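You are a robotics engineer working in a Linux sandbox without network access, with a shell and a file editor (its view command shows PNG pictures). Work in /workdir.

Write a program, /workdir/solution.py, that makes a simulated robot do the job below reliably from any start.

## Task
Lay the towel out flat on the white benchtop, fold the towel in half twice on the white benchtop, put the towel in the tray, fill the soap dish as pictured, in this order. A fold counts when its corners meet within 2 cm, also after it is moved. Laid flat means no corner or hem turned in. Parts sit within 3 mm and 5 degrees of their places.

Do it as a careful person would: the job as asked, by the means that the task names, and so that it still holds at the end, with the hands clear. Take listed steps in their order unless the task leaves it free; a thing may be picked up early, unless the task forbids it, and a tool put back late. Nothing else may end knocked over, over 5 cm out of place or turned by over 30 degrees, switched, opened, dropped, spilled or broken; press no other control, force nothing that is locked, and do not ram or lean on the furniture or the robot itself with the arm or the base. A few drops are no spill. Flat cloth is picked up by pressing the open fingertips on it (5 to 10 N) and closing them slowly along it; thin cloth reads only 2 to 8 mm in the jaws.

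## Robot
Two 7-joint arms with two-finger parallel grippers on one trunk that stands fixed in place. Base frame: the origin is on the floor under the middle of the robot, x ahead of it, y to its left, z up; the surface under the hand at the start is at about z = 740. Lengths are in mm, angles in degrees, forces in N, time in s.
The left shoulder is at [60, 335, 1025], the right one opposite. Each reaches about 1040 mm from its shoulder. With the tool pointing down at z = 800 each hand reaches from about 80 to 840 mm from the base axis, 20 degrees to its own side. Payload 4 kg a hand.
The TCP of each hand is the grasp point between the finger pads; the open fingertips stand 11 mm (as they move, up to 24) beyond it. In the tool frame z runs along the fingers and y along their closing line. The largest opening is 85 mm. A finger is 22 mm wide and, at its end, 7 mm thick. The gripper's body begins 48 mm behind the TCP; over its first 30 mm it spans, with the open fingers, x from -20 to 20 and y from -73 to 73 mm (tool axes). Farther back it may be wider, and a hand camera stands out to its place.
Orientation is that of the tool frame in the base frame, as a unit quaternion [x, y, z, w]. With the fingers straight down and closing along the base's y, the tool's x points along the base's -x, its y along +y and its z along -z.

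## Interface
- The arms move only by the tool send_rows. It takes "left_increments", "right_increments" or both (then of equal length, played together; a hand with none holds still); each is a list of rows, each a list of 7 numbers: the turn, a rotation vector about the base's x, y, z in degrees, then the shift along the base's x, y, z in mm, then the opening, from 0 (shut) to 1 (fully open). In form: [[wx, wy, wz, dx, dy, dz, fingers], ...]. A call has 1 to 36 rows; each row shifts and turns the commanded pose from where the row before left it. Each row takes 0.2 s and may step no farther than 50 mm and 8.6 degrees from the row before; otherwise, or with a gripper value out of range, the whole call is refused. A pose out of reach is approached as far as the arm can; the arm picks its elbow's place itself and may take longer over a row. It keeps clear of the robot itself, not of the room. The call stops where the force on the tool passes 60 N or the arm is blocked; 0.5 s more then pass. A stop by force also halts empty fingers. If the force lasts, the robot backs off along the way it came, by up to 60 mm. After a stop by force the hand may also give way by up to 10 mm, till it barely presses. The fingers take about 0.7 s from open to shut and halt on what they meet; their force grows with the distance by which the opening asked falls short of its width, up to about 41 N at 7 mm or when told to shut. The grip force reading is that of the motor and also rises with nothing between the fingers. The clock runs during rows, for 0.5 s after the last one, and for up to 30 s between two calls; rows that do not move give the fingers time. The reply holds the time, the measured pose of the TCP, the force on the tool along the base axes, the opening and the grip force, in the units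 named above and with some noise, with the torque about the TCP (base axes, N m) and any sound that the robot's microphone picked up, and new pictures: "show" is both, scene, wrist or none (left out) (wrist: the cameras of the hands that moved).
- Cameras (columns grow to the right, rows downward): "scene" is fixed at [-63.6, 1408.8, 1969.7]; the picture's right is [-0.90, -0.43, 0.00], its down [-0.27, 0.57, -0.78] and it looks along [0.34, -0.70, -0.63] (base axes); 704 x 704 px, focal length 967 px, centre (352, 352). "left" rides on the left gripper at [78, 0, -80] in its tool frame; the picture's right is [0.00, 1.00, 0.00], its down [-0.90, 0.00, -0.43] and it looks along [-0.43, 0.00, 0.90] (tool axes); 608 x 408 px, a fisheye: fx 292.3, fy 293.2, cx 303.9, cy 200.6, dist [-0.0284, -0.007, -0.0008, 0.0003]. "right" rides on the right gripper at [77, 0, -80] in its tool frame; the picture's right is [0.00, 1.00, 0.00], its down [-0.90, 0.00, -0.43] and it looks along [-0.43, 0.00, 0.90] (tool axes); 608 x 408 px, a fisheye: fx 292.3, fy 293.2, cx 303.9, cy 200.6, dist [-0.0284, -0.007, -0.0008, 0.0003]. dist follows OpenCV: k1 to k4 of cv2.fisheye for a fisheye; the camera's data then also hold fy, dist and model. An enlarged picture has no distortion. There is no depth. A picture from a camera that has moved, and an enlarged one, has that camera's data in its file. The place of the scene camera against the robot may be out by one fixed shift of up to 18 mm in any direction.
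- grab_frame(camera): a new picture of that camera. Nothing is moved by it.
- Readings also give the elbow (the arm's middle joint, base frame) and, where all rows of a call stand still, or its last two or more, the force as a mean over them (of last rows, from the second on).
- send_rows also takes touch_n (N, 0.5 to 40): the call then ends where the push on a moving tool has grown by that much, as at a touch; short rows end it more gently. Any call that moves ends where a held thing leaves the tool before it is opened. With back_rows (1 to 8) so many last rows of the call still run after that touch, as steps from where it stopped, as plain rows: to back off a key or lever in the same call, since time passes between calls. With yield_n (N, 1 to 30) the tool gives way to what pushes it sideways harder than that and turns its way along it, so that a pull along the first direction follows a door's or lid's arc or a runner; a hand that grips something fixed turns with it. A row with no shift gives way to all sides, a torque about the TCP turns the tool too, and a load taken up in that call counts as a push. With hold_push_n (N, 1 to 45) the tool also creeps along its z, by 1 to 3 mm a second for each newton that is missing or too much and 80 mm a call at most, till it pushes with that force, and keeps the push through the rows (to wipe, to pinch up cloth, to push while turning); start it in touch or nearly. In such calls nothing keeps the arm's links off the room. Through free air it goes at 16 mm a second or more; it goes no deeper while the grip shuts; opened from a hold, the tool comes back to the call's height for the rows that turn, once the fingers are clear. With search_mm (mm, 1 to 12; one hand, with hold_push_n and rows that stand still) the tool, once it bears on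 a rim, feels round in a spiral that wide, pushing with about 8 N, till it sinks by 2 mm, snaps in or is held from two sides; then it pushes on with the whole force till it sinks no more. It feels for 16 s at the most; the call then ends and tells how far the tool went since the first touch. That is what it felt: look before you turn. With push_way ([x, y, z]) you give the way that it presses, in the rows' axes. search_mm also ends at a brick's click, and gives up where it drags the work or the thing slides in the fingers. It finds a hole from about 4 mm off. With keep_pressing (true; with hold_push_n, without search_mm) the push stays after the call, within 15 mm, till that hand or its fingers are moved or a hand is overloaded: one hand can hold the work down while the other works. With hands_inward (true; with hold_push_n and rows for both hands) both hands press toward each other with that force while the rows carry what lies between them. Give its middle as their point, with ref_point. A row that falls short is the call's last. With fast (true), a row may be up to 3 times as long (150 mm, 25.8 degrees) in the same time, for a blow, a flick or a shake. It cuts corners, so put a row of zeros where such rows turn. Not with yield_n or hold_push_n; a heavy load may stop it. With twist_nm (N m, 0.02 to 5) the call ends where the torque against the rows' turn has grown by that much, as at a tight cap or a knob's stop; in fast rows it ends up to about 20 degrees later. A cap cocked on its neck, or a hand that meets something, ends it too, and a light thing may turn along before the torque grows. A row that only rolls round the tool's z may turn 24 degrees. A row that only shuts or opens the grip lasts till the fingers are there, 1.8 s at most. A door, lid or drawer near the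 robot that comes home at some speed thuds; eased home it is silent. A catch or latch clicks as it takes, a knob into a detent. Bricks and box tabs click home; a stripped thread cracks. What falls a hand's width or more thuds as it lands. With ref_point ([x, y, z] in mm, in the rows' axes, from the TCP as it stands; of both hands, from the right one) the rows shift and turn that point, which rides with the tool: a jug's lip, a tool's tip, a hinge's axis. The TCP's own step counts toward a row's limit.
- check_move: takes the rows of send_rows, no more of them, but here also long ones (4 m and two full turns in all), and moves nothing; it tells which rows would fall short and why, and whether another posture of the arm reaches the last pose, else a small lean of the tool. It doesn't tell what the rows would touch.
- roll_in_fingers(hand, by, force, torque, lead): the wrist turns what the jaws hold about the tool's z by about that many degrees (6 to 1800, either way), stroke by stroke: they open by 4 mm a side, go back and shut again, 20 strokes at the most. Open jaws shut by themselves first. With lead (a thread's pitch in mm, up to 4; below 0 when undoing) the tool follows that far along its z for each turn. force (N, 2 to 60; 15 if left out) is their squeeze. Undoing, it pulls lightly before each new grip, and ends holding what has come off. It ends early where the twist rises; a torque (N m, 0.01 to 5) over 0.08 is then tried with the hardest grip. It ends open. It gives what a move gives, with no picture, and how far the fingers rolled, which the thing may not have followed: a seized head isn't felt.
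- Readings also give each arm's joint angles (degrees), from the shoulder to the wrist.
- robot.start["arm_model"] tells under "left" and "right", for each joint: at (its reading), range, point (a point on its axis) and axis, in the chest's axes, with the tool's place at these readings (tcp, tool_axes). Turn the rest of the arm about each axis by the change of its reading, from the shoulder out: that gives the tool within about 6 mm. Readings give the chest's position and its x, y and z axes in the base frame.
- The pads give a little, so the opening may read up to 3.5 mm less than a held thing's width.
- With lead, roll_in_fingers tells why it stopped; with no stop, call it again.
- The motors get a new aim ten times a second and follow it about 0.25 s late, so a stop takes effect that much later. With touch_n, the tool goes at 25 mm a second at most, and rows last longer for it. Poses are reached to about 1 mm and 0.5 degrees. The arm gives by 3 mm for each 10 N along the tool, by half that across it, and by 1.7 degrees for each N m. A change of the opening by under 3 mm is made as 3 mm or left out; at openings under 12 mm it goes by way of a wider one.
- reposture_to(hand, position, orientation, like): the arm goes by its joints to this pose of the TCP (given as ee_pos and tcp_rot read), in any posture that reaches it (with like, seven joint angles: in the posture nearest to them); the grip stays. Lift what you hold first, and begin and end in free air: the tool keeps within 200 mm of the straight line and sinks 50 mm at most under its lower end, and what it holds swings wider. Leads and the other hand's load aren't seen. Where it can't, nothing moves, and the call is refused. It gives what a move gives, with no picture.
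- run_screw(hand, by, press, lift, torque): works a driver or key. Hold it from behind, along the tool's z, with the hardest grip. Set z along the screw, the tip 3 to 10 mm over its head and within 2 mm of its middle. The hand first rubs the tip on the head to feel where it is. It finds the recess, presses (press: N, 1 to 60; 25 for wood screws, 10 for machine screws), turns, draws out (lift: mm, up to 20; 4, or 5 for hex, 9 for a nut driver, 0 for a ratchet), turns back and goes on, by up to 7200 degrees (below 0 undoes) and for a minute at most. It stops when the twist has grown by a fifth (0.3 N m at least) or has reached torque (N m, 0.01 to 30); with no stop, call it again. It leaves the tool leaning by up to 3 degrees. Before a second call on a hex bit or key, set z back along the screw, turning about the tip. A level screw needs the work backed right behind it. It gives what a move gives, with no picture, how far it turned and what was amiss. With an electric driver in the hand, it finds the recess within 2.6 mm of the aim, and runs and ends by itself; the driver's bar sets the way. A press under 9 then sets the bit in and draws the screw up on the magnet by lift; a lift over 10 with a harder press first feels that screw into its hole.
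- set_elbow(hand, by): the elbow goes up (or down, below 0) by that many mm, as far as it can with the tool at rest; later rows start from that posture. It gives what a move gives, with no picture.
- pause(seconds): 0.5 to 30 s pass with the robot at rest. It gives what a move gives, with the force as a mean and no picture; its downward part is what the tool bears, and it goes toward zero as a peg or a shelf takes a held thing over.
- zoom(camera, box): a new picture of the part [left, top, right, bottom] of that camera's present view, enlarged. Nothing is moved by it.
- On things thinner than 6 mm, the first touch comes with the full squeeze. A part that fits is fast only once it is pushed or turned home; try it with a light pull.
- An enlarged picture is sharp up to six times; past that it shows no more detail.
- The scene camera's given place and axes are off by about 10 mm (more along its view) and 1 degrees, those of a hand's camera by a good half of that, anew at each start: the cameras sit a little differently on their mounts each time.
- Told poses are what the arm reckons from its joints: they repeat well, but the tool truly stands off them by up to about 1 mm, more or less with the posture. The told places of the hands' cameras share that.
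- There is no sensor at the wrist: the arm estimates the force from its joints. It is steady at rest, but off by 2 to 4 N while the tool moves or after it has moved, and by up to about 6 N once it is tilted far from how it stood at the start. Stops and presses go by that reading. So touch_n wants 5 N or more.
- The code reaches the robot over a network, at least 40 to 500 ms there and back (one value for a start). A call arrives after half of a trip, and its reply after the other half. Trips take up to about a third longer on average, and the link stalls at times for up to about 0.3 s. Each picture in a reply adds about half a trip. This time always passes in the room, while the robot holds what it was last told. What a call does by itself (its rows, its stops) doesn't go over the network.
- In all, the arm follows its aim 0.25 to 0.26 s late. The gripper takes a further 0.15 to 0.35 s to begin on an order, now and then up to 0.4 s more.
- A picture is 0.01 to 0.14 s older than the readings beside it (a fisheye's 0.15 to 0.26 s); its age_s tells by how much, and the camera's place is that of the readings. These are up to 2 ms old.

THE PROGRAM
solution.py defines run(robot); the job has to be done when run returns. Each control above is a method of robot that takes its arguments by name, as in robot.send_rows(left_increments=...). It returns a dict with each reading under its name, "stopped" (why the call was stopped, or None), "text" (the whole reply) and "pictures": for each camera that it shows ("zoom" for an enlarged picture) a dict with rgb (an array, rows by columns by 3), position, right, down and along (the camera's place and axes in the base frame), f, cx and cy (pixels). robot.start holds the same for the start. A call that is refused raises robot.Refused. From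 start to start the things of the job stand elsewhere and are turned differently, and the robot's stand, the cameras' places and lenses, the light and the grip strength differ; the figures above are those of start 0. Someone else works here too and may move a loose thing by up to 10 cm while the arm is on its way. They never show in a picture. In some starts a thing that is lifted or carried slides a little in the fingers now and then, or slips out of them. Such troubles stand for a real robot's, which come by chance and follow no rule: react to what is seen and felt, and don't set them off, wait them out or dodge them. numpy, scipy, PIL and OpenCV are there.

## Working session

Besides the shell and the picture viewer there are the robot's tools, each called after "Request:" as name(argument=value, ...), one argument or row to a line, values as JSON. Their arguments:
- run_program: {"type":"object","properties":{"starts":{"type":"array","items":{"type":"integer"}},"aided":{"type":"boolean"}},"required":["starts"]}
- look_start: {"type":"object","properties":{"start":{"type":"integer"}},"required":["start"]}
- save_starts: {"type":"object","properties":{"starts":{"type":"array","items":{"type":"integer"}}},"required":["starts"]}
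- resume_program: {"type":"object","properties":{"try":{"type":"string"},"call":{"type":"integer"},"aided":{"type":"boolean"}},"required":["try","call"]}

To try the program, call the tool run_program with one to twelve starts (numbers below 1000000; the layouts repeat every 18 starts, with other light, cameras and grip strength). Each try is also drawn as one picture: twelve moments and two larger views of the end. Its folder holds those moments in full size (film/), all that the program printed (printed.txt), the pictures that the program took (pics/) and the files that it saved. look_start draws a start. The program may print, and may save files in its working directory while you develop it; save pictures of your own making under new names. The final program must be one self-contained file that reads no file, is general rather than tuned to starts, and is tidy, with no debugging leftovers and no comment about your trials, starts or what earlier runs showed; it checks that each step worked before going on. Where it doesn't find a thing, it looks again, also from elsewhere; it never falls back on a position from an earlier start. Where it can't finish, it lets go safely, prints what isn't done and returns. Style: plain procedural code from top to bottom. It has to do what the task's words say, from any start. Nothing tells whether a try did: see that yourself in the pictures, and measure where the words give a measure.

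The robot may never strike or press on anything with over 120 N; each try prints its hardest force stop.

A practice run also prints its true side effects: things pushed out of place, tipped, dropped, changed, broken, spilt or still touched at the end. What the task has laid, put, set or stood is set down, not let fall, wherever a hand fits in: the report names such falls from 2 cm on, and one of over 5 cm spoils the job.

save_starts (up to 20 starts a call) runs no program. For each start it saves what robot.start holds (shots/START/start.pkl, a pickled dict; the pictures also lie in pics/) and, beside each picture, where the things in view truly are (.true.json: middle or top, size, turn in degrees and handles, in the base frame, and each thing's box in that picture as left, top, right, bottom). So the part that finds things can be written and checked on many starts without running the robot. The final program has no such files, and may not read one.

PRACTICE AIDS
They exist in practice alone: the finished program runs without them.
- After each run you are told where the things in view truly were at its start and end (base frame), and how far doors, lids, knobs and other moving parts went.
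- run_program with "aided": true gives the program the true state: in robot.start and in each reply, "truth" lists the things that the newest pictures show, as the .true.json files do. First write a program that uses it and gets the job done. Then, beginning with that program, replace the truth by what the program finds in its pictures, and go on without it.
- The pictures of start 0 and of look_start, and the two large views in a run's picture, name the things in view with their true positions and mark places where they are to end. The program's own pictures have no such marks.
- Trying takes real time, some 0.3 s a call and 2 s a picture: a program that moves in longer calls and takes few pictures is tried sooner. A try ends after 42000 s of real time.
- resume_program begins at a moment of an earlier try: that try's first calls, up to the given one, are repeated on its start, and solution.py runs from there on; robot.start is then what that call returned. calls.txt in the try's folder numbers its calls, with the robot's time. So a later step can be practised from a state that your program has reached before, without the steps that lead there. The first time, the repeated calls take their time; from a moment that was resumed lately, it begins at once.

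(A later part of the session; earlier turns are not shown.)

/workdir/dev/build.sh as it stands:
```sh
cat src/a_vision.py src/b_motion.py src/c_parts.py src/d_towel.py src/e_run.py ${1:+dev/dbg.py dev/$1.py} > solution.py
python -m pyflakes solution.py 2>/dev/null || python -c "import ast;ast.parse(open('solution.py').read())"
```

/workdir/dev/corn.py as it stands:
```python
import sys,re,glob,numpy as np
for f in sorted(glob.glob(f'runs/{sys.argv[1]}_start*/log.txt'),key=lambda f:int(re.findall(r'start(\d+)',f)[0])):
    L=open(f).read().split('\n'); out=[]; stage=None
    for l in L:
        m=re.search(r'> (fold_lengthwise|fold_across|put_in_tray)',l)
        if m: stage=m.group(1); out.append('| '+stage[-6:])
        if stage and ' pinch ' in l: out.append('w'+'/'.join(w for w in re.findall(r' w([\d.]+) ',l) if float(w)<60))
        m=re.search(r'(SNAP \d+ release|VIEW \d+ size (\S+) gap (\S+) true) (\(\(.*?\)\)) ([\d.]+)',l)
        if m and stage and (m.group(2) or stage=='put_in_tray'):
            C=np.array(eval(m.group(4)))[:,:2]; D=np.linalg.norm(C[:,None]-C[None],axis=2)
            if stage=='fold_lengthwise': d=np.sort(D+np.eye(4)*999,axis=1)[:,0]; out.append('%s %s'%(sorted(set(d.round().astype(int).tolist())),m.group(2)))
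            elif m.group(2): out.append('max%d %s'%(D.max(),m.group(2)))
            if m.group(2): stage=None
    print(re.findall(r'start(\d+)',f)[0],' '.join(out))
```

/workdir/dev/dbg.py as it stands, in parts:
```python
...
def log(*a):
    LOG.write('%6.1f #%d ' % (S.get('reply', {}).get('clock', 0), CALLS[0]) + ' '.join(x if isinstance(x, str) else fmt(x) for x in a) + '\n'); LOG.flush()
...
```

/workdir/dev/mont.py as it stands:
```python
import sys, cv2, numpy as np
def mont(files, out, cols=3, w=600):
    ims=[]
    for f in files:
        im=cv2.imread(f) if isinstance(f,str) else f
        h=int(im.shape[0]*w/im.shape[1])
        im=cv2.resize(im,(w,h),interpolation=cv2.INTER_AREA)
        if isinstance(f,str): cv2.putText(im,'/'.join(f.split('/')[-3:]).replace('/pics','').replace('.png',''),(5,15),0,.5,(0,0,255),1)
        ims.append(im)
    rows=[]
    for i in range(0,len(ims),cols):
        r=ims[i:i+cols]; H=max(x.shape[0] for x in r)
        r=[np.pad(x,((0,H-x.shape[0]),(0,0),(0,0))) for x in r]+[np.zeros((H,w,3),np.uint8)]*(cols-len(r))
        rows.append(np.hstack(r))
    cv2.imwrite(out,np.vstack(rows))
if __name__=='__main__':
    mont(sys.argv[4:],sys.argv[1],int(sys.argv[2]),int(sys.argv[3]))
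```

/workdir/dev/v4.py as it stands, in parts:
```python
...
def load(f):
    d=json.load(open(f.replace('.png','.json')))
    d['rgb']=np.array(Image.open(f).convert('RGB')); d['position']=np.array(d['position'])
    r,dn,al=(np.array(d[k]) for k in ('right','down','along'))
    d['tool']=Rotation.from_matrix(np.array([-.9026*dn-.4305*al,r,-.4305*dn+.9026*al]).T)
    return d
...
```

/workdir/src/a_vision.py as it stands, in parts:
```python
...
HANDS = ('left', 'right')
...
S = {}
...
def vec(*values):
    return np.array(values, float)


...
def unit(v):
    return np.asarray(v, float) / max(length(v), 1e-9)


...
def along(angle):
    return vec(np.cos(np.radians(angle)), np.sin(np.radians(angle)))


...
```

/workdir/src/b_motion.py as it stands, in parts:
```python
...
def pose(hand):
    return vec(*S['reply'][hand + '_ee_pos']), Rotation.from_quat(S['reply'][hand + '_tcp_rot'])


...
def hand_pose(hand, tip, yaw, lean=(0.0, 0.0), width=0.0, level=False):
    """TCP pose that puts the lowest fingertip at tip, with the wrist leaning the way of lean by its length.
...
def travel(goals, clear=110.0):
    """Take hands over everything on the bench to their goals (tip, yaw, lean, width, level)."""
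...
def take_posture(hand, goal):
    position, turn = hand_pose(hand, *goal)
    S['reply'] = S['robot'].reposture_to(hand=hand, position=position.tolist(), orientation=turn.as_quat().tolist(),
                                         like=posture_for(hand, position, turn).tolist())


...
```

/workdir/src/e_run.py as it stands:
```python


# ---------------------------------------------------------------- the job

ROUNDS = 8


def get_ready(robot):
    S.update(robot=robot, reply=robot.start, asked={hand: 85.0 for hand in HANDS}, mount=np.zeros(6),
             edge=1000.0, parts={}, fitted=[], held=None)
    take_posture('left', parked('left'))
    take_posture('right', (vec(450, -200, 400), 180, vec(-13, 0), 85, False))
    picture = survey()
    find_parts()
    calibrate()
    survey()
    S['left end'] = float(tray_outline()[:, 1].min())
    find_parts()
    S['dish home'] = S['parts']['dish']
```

View /workdir/view/m.png

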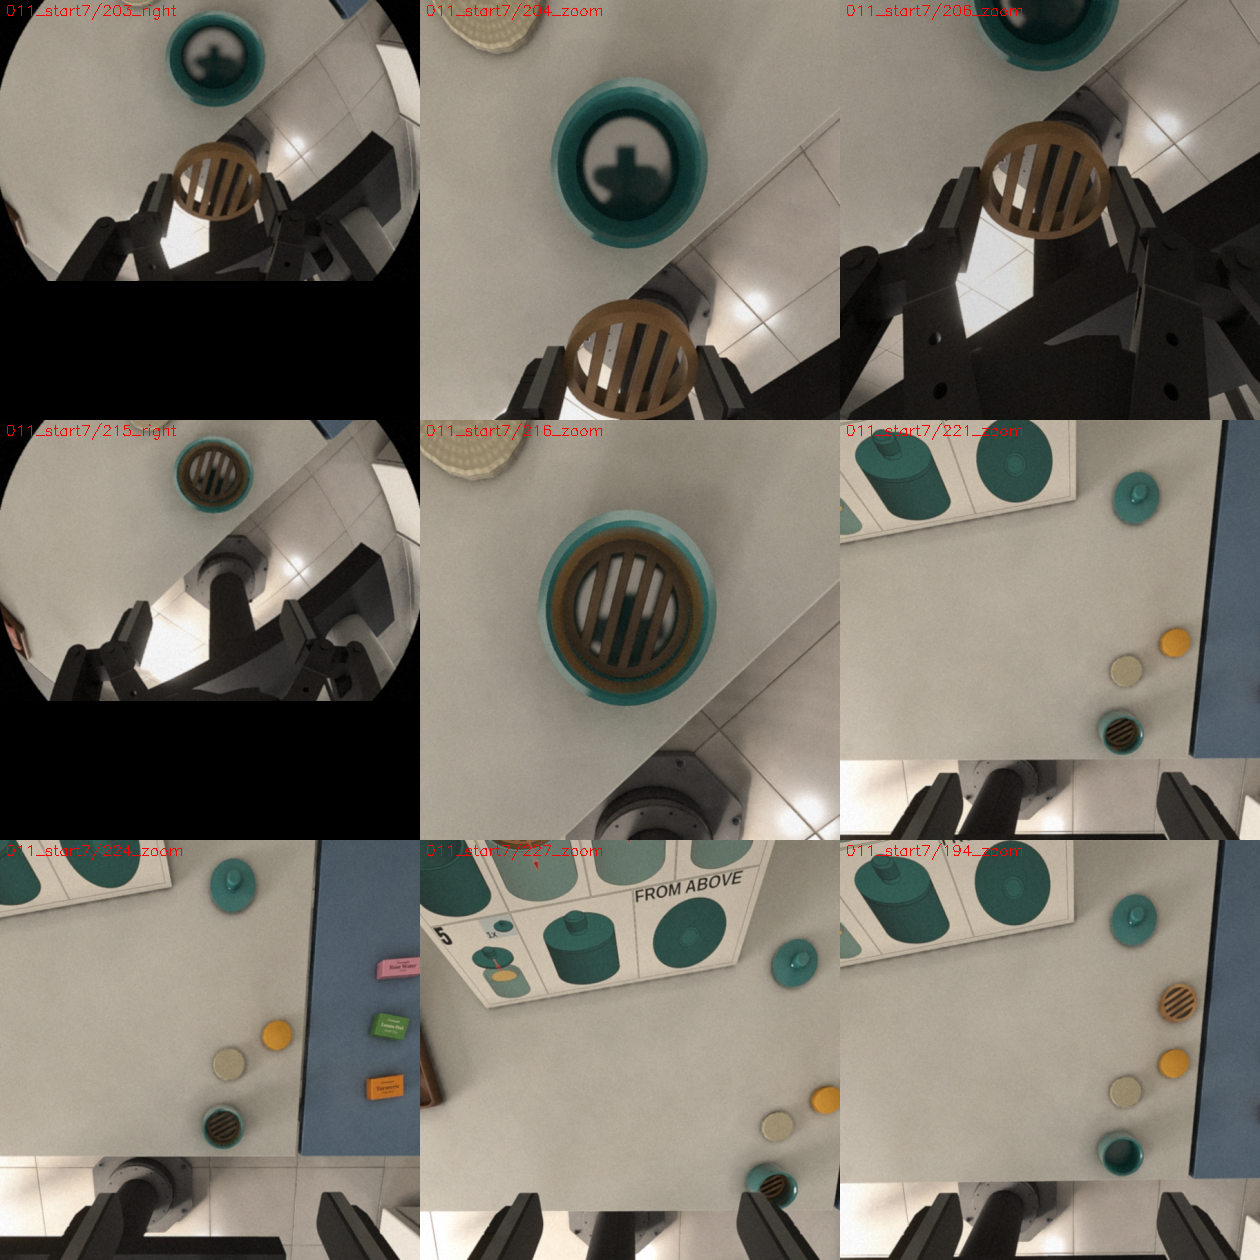

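```bash
cd /workdir; cat > /tmp/t.py <<'E'
import json,pickle,numpy as np
np.set_printoptions(precision=0,suppress=True)
al=lambda a:np.array([np.cos(np.radians(a)),np.sin(np.radians(a))])
for k in range(18):
    T={t['name']:t for t in json.load(open(f'shots/{k}/pics/000_scene.true.json'))['things']}
    t=T['wash tray']; b=T['white benchtop']; c=np.array(t['top'][:2]); a=(t['yaw']+90+90)%180-90
    u=al(a); v=al(a+90); sh=np.array([60,-335])
    d1=np.linalg.norm(c+85*u-78*v-sh); d2=min(np.linalg.norm(c-100*u+s*55*v-sh) for s in (1,)); d3=np.linalg.norm(c-85*u-78*v-sh)
    print(k,c,a,'edge',b['top'][0]-b['size'][1]/2,'right',b['top'][1]-b['size'][0]/2,'left end %.0f'%(c[1]-138*abs(u[1])-113*abs(u[0])),'A far %.0f near %.0f  B %.0f'%(d1,d3,d2), 'Lfar %.0f'%np.linalg.norm(c+100*u-[60,335]))
s=pickle.load(open('shots/0/start.pkl','rb')); m=s['arm_model']['right']; print(m['range'])
E
python /tmp/t.py; cat dev/mock.py
```

```text
0 [683. 357.] 22.0 edge 380.0 right -460.0 left end 201 A far 979 near 821  B 870 Lfar 718
1 [644. 234.] -12.0 edge 430.0 right -610.0 left end 95 A far 806 near 704  B 814 Lfar 693
2 [537. 276.] 23.0 edge 330.0 right -560.0 left end 118 A far 819 near 664  B 721 Lfar 569
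3 [676. 229.] 8.0 edge 380.0 right -560.0 left end 98 A far 868 near 721  B 790 Lfar 721
4 [570. 315.] -7.0 edge 280.0 right -510.0 left end 186 A far 811 near 716  B 829 Lfar 610
5 [413. 274.] -15.0 edge 230.0 right -560.0 left end 129 A far 659 near 610  B 739 Lfar 458
6 [618. 335.] -31.0 edge 380.0 right -510.0 left end 167 A far 814 near 785  B 917 Lfar 646
7 [700. 394.] 10.0 edge 380.0 right -460.0 left end 259 A far 994 near 855  B 932 Lfar 742
8 [628. 330.] -7.0 edge 380.0 right -460.0 left end 201 A far 864 near 763  B 873 Lfar 667
9 [634. 455.] -27.0 edge 380.0 right -410.0 left end 292 A far 918 near 889  B 1021 Lfar 667
10 [538. 322.] -1.0 edge 330.0 right -460.0 left end 207 A far 806 near 700  B 808 Lfar 578
11 [580. 362.] 16.0 edge 330.0 right -460.0 left end 215 A far 897 near 755  B 830 Lfar 619
12 [616. 239.] -17.0 edge 330.0 right -560.0 left end 91 A far 776 near 692  B 811 Lfar 664
13 [541. 256.] -30.0 edge 330.0 right -560.0 left end 89 A far 705 near 675  B 808 Lfar 582
14 [566. 275.] 4.0 edge 280.0 right -610.0 left end 153 A far 803 near 677  B 771 Lfar 608
15 [516. 447.] 17.0 edge 330.0 right -410.0 left end 299 A far 922 near 790  B 876 Lfar 569
16 [441. 365.] 24.0 edge 230.0 right -460.0 left end 206 A far 825 near 682  B 758 Lfar 478
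17 [556. 227.] -8.0 edge 330.0 right -560.0 left end 96 A far 740 near 638  B 749 Lfar 607
[[-175.0, 175.0], [-126.0, 126.0], [-175.0, 175.0], [2.0, 145.0], [-175.0, 175.0], [-117.0, 117.0], [-175.0, 175.0]]
import pickle, json, sys, glob
src=''.join(open(f).read() for f in sorted(glob.glob('src/*.py')))
exec(src)
class Mock:
    class Refused(Exception): pass
    def __init__(s,k):
        s.start=pickle.load(open(f'shots/{k}/start.pkl','rb')); s.t=0; s.worst=0; s.near=999; s.lean=0; s.minx=999
        s.P={h:hand_pose(h,(400,300*SIDE[h],300),180) for h in HANDS}; s.w={h:85. for h in HANDS}
    def reply(s,stopped=None):
        r=dict(stopped=stopped,clock=s.t)
        for h in HANDS: r[h+'_ee_pos']=list(s.P[h][0]); r[h+'_tcp_rot']=list(s.P[h][1].as_quat()); r[h+'_width']=max(s.w[h],4)
        return r
    def send_rows(s,**k):
        n=len(k.get('left_increments') or k.get('right_increments')); assert 1<=n<=36
        for i in range(n):
            s.t+=.2
            for h in HANDS:
                if h+'_increments' not in k: continue
                r=np.array(k[h+'_increments'][i]); assert length(r[:3])<=8.6 and length(r[3:6])<=50 and 0<=r[6]<=1,r
                p,R=s.P[h]; p=p+r[3:6]; R=Rotation.from_rotvec(r[:3],degrees=True)*R; s.P[h]=(p,R); s.w[h]=85*r[6]
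                wr=p-R.apply([0,0,310]); s.worst=max(s.worst,length(wr-SHOULDER[h])); s.lean=max(s.lean,np.degrees(np.arccos(-R.as_matrix()[2,2].clip(-1,1)))); s.minx=min(s.minx,wr[0])
                if 'touch_n' in k and r[5]<0 and (p+R.apply([0,0,finger_reach(s.w[h])]))[2]<BENCH+4: return s.reply('touch')
            seg=[[s.P[h][0]-s.P[h][1].apply([0,0,d]) for d in (0,100,200,310)] for h in HANDS]
            s.near=min(s.near,min(length(a-b) for a in seg[0] for b in seg[1]))
        s.t+=.5
        return s.reply()
def corner(p,a,b): return dict(point=np.array(p,float),legs=(along(a),along(b)),inward=unit(along(a)+along(b)),sure=1.)
def setup(k):
    T={t['name']:t for t in json.load(open(f'shots/{k}/pics/000_scene.true.json'))['things']}
    for f in ('left','right'): T.update({t['name']:t for t in json.load(open(f'shots/{k}/pics/000_{f}.true.json'))['things']})
    S.clear(); S['edge']=T['white benchtop']['top'][0]-375; m=Mock(k)
    S.update(robot=m,reply=m.reply(),asked={h:85. for h in HANDS},parts={},fitted=[],held=None); S['dish home']=vec(*T['soap dish']['centre'][:2])
    S['tray']=(vec(*T['wash tray']['top'][:2]),wrap(T['wash tray']['yaw']+90,180)); S['left end']=float(tray_outline()[:,1].min()); S['right end']=T['white benchtop']['top'][1]-525
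    return m,T
def rep(m,tag):
    o='%s r%.0f n%.0f l%.0f x%.0f'%(tag,m.worst,m.near,m.lean,m.minx); m.worst=0; m.near=999; m.lean=0; m.minx=999; return o
if __name__=='__main__':
  for k in range(18):
    m,T=setup(k); M=work_middle(); o=[]
    travel({h:parked(h) for h in HANDS})
    look=lambda: (clear_view(),travel({'right':(vec(M[0]-50,M[1],320),180,vec(-13,0),85,False)}))
    c=np.array(T['towel']['own_corners'][3][:2])
    for swap in (0,1):
        n=[0]
        def see_towel():
            look(); A=tip_of('left')[:2]; n[0]+=1; o.append(rep(m,'v%d'%n[0]))
            if n[0]==1: return dict(corners=[corner(A+(20,-360),45,135)])
            if n[0]==2: return dict(corners=[corner(A+(20,-450),45,135)])
            return dict(corners=[corner(A+(235,-150 if swap else -300),217,127),dict(corner(A+(0,-450),90,50),sure=0)])
        untangle(dict(corners=[corner(c,180,270)]),0); o.append(rep(m,'swap' if swap else 'keep'))
        if not swap: o=o[-1:]
    H=lambda a,b:spread({'left':a,'right':b},{'left':a['point'],'right':b['point']})
    look(); H(corner(M+(150,200),180,-90),corner(M+(150,-200),180,90)); o.append(rep(m,'far')+' %d'%(tip_of('left')[0]-M[0]))
    look(); H(corner(M+(-150,200),0,-90),corner(M+(-150,-200),0,90)); o.append(rep(m,'near')+' %d'%(tip_of('left')[0]-M[0]))
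    P=[M+(a*150,b*200) for a,b in ((1,1),(1,-1),(-1,-1),(-1,1))]
    rect=lambda a,b:dict(middle=M+(5,-8),way=along(93),size=vec(a,b),corners=[corner(p,0,90) for p in P],outline=np.float32(P))
    look(); rep(m,''); fold_lengthwise(rect(300,400)); o.append(rep(m,'f1')); look(); fold_across(rect(150,400)); o.append(rep(m,'f2')); look(); put_in_tray(rect(150,200)); o.append(rep(m,'tray'))
    print(k,' | '.join(o),int(m.t))
```

```bash
cd /workdir; P=runs/011_start7; python dev/mont.py view/m.png 4 330 $P/s00.jpg $P/s01.jpg $P/s03.jpg $P/s04.jpg $P/s05.jpg $P/s06.jpg $P/s08.jpg $P/s09.jpg $P/s10.jpg $P/s11.jpg $P/s13.jpg $P/s14.jpg; python dev/corn.py 011; grep -h -i "reach" runs/011_start1[12]/log.txt | cut -c1-400
```

```text
4 | thwise w4.0/6.4 w [12, 41] (165,403) | across w6.0 w max117 (201,236) | n_tray w7.2 w max158 (187,256)
5 | thwise w4.1/4.3 w [5, 7] (154,402) | across w8.1 w max27 (162,213) | n_tray w11.1 w max48 (178,238)
6 
7 | thwise w4.1/4.1 w [5, 9] (155,403) | across w8.4 w max51 (177,216) | n_tray w8.4 w max60 (176,230)
9 | thwise w4.1/4.1 w [14] (163,397) | across w8.3 w max42 (157,220) | n_tray w9.2 w max53 (169,224)
11 | thwise w4.0/4.4 w [3, 5] (157,400) | across w7.6 w max38 (167,214) | n_tray w9.6 w
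12 | thwise w5.6/5.9 w [8, 14] (153,408) | across w8.0 w
13 | thwise w4.4/4.4 w [12, 13] (163,400) | across w9.5 w max53 (178,219) | n_tray w8.5 w max39 (169,224)
14 
15 | thwise w6.0/6.0 w [7, 9] (155,407) | across w8.4 w max46 (173,215) | n_tray w7.6 w max71 (190,226)
16 | thwise w6.0/6.0 w [9] (156,400) | across w8.4 w max63 (182,218) | n_tray w9.6 w max52 (184,224)
17 | thwise w3.9/5.7 w [5, 7] (158,402) | across w0.0
 390.3 #149 !! release Mishap('the left hand did not get there: out of reach') L(510,337,65.0) w40.4 F(1,2,-1) R(331,-580,341) w85.2 F(-2,1,0) (-18.9,38.1,-26.8,102,23.0,45.0,54.1) (-22.4,7.6,24.0,90.4,-3.0,82.6,46.7)
    raise Mishap(f"the {hand} hand did not get there: {S['reply']['stopped'] or 'out of reach'}")
<run_path>.Mishap: the left hand did not get there: out of reach
 345.1 #143 !! release Mishap('the left hand did not get there: out of reach') L(507,-67.8,57.9) w39.5 F(-1,1,-1) R(330,-580,340) w85.0 F(-1,0,0) (30.6,53.2,-22.3,69.2,19.9,60.9,-54.2) (-32.6,7.2,12.3,90.6,-1.70,82.0,45.2)
    raise Mishap(f"the {hand} hand did not get there: {S['reply']['stopped'] or 'out of reach'}")
<run_path>.Mishap: the left hand did not get there: out of reach
```

View /workdir/view/m.png

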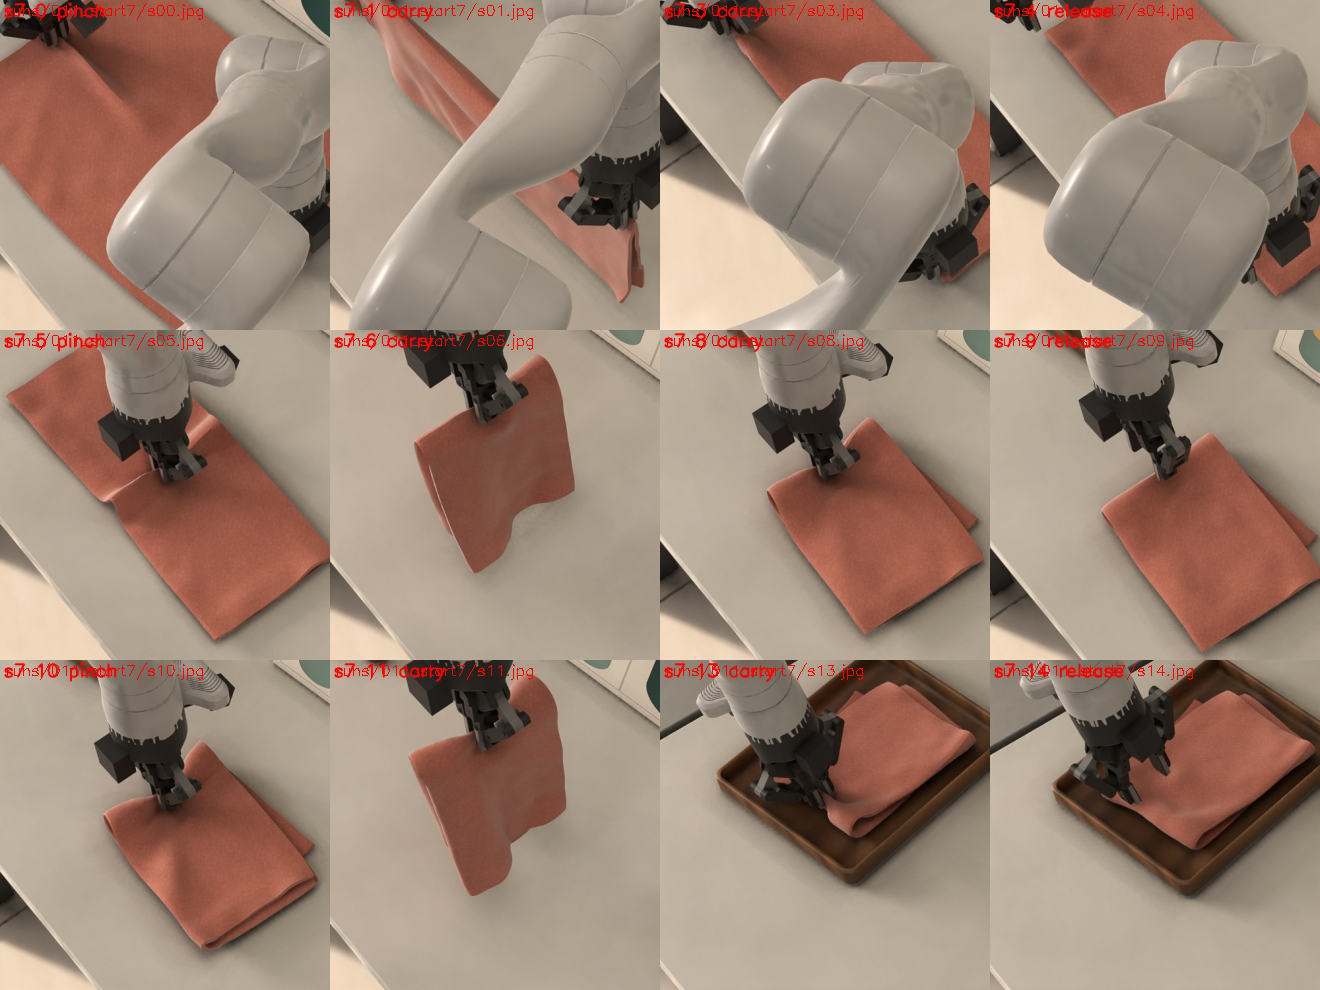

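```bash
cd /workdir; cat > dev/x2.py <<'E'
def row_to(hand, goal):
    p, R = pose(hand); q, Q = hand_pose(hand, *goal)
    return [*(Q * R.inv()).as_rotvec(degrees=True).tolist(), *(q - p).tolist(), goal[3] / 85]
def run(robot):
    S.update(robot=robot, reply=robot.start, asked={hand: 85.0 for hand in HANDS}, mount=np.zeros(6), edge=1000.0, parts={}, fitted=[], held=None)
    take_posture('left', (vec(600, 100, 200), 180, vec(0, 0), 40, False))
    take_posture('right', (vec(450, -250, 200), 180, vec(-20, 0), 40, False))
    first = True
    for name, L, yl, ll, way, yr in (('x in', (590, 0), 180, 0, 0, 180), ('x in+8', (590, 0), 180, 8, 0, 180), ('y in', (520, 60), 270, 0, 90, 270), ('y in+15', (520, 60), 270, 15, 90, 270), ('y out', (520, 60), 270, 0, 90, 90), ('y out+10', (520, 60), 270, 10, 90, 90)):
        u = along(way)
        travel({'right': (vec(*(L - 300 * unit(u + (0, .7))), 200), yr, -20 * u, 40, False)})
        travel({'left': (vec(*L, 200), yl, ll * u, 40, False)})
        out = []
        for lean in (0, 10, 15, 20, 25, 30, 35):
            best = None
            for d in (170, 150, 135, 125, 115, 100):
                r = robot.check_move(right_increments=[row_to('right', (vec(*(L - d * u), 200), yr, -lean * u, 40))])
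                if first: print({k: v for k, v in r.items() if k != 'pictures'}); first = False
                if 'short' in r['text'] and 'no row' not in r['text'].lower() and 'none' not in r['text'].lower():
                    if lean == 0: print(r['text'][:300])
                    break
                best = d
            out.append((lean, best))
        print(name, out)
E
sh dev/build.sh x2
cat > /tmp/f1.py <<'E'
import re,glob,numpy as np
for f in sorted(glob.glob('runs/011_start*/log.txt')):
    L=open(f).read()
    if 'fold_lengthwise' not in L: continue
    a=L[:L.index('> fold_lengthwise')]; b=L[L.index('> fold_lengthwise'):]
    V=np.array(eval(re.findall(r'true (\(\(.*?\)\))',a)[-1])); P=re.findall(r'SNAP \d+ \w+ (\(\(.*?\)\))',b)
    pin=re.search(r'pinch \(\{left:\((\(.*?\)).*right:\((\(.*?\))',b)
    print(f[5:16],V.astype(int).tolist(),pin.groups())
    for i in (1,4):
        C=np.array(eval(P[i])); o=[]
        for s in (1,-1):
            idx=[j for j in range(4) if s*(V[j,1]-V[:,1].mean())>0]; idx.sort(key=lambda j:-V[j,0]); o.append((C[idx[0]]-C[idx[1]]).astype(int).tolist())
        print('    far-near',i,o)
E
python /tmp/f1.py
```

```text
011_start11 [[650, 153, 746], [665, -228, 755], [386, -248, 743], [356, 149, 743]] ('(506,135)', '(529,-216)')
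    far-near 1 [[17, -2, 3], [10, -5, 2]]
    far-near 4 [[5, -2, 9], [3, -1, 7]]
011_start12 [[628, -359, 743], [620, 36, 747], [338, 31, 743], [338, -358, 743]] ('(480,19.9)', '(482,-345)')
    far-near 1 [[23, 2, 17], [16, 3, -2]]
    far-near 4 [[-13, 6, 5], [6, 5, 6]]
011_start13 [[648, 32, 743], [657, -356, 743], [380, -364, 745], [356, 31, 743]] ('(504,16.4)', '(521,-337)')
    far-near 1 [[11, -2, 0], [20, 1, 0]]
    far-near 4 [[13, -2, 3], [12, -1, 3]]
011_start15 [[657, 245, 743], [651, -145, 743], [362, -144, 743], [370, 254, 743]] ('(514,231)', '(510,-123)')
    far-near 1 [[12, 1, -1], [11, 2, 2]]
    far-near 4 [[7, 2, 5], [8, 5, 2]]
011_start16 [[550, 144, 745], [551, -241, 743], [266, -251, 743], [261, 148, 743]] ('(407,127)', '(411,-224)')
    far-near 1 [[17, 1, -2], [6, 1, 2]]
    far-near 4 [[9, 0, 4], [7, 5, 3]]
011_start17 [[662, -348, 743], [656, 30, 743], [367, 28, 743], [370, -370, 743]] ('(513,9.5)', '(517,-345)')
    far-near 1 [[19, -3, 0], [6, -2, 2]]
    far-near 4 [[5, 1, 6], [6, 4, 4]]
011_start4/ [[325, 122, 743], [312, -276, 749], [605, -272, 743], [609, 108, 743]] ('(464,96.9)', '(457,-256)')
    far-near 1 [[25, -12, -28], [14, -7, 1]]
    far-near 4 [[39, -14, 0], [6, -10, 5]]
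011_start5/ [[282, 85, 751], [257, -310, 743], [553, -313, 743], [566, 66, 743]] ('(423,60.3)', '(405,-296)')
    far-near 1 [[19, 3, -3], [12, 2, 0]]
    far-near 4 [[5, 1, 5], [6, 3, 4]]
011_start7/ [[703, 195, 743], [726, -195, 743], [440, -203, 752], [407, 188, 743]] ('(556,180)', '(581,-180)')
    far-near 1 [[6, 1, 0], [27, -1, 0]]
    far-near 4 [[8, -5, 3], [5, -2, 4]]
011_start9/ [[421, -178, 743], [406, 219, 748], [698, 220, 744], [706, -162, 746]] ('(553,202)', '(564,-150)')
    far-near 1 [[28, 5, 0], [13, 5, 2]]
    far-near 4 [[14, 1, 2], [13, 4, 8]]
```

Request:
run_program(
  starts=[7],
  aided=true,
)

```text
start 7: the program ran to its end; ended at 88 s after 265 calls; force stops 0; side effects: none; picture: runs/012_start7/film.png
truly, at the start (base frame, mm): towel middle [538.0, 117.0, 762.0], its own corners [[626.0, 158.0, 743.0], [564.0, 17.0, 743.0], [577.0, 29.0, 763.0], [507.0, 236.0, 743.0]], 28% lying open; white benchtop top [750.0, 60.0, 740.0], turned -90.0 degrees; wash tray top [700.0, 394.0, 746.0], turned -80.0 degrees; soap dish middle [433.0, -331.0, 765.0], turned -60.0 degrees; drain grid middle [525.0, -172.0, 746.0], turned 33.0 degrees; loofah pad middle [432.0, -90.0, 745.0], turned -179.0 degrees; round soap middle [586.0, -292.0, 748.0], turned -96.0 degrees; dish lid middle [808.0, -345.0, 754.0], turned 30.0 degrees; turmeric carton middle [500.0, -615.0, 749.0], turned -82.0 degrees; peel carton middle [600.0, -610.0, 749.0], turned -100.0 degrees; rosewater carton middle [690.0, -615.0, 749.0], turned -86.0 degrees
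truly, at the end (base frame, mm): towel middle [538.0, 117.0, 762.0], its own corners [[626.0, 158.0, 743.0], [564.0, 17.0, 743.0], [577.0, 29.0, 763.0], [507.0, 236.0, 743.0]], 28% lying open; white benchtop top [750.0, 60.0, 740.0], turned -90.0 degrees; wash tray top [700.0, 394.0, 746.0], turned -80.0 degrees; soap dish middle [433.0, -331.0, 765.0], turned -60.0 degrees; drain grid middle [525.0, -172.0, 746.0], turned 33.0 degrees; loofah pad middle [432.0, -90.0, 745.0], turned -179.0 degrees; round soap middle [586.0, -292.0, 748.0], turned -96.0 degrees; dish lid middle [808.0, -345.0, 754.0], turned 30.0 degrees; soap leaflet middle [873.0, -28.0, 873.0], turned -82.0 degrees; turmeric carton middle [500.0, -615.0, 749.0], turned -82.0 degrees; peel carton middle [600.0, -610.0, 749.0], turned -100.0 degrees; tray middle [700.0, 394.0, 754.0], turned -80.0 degrees
{'stopped': None, 'text': 'every row is in reach', 'every row is in reach': '', 'truth': [{'name': 'towel', 'centre': [538.0, 117.0, 762.0], 'corners': [[626.0, 158.0, 743.0], [482.0, 222.0, 747.0], [447.0, 71.0, 744.0], [562.0, -3.0, 748.0]], 'top_z': 803.0, 'own_corners': [[626.0, 158.0, 743.0], [564.0, 17.0, 743.0], [577.0, 29.0, 763.0], [507.0, 236.0, 743.0]], 'lies_open': 0.28}, {'name': 'white benchtop', 'top': [750.0, 60.0, 740.0], 'size': [1040.0, 740.0], 'yaw': -90.0}, {'name': 'wash tray', 'top': [700.0, 394.0, 746.0], 'size': [213.0, 263.0], 'yaw': -80.0}, {'name': 'soap dish', 'centre': [433.0, -331.0, 765.0], 'size': [70.0, 70.0, 50.0], 'yaw': -60.0, 'tilt': 0, 'foot_top_z': [740.0, 790.0]}, {'name': 'drain grid', 'centre': [525.0, -172.0, 746.0], 'size': [58.0, 58.0, 12.0], 'yaw': 33.0, 'tilt': 0, 'foot_top_z': [740.0, 752.0]}, {'name': 'loofah pad', 'centre': [432.0, -90.0, 745.0], 'size':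 [55.0, 55.0, 10.0], 'yaw': -179.0, 'tilt': 0, 'foot_top_z': [740.0, 750.0]}, {'name': 'round soap', 'centre': [586.0, -292.0, 748.0], 'size': [48.0, 48.0, 16.0], 'yaw': -96.0, 'tilt': 0, 'foot_top_z': [740.0, 756.0]}, {'name': 'dish lid', 'centre': [808.0, -345.0, 754.0], 'size': [70.0, 70.0, 29.0], 'yaw': 30.0, 'tilt': 0, 'foot_top_z': [740.0, 769.0]}, {'name': 'soap leaflet', 'centre': [873.0, -28.0, 873.0], 'size': [420.0, 193.0, 265.0], 'yaw': -82.0, 'tilt': 0, 'foot_top_z': [740.0, 1005.0]}]}
right hand would fall short: row 1 (row 1: the arm would meet the other arm; short by 4.0 mm and 0.0 degrees; no clear posture reaches the last pose from here; it does with the tool turned by [15.0, 0.0, 0.0] degrees about the base axes)
x in [(0, 125), (10, 100), (15, 100), (20, 100), (25, 100), (30, 100), (35, 100)]
x in+8 [(0, 100), (10, 100), (15, 100), (20, 100), (25, 100), (30, 100), (35, 100)]
y in [(0, 100), (10, 100), (15, 100), (20, 100), (25, 100), (30, 100), (35, 100)]
y in+15 [(0, 100), (10, 100), (15, 100), (20, 100), (25, 100), (30, 100), (35, 100)]
y out [(0, 100), (10, 100), (15, 100), (20, 100), (25, 100), (30, 100), (35, 100)]
y out+10 [(0, 100), (10, 100), (15, 100), (20, 100), (25, 100), (30, 100), (35, 100)]
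```

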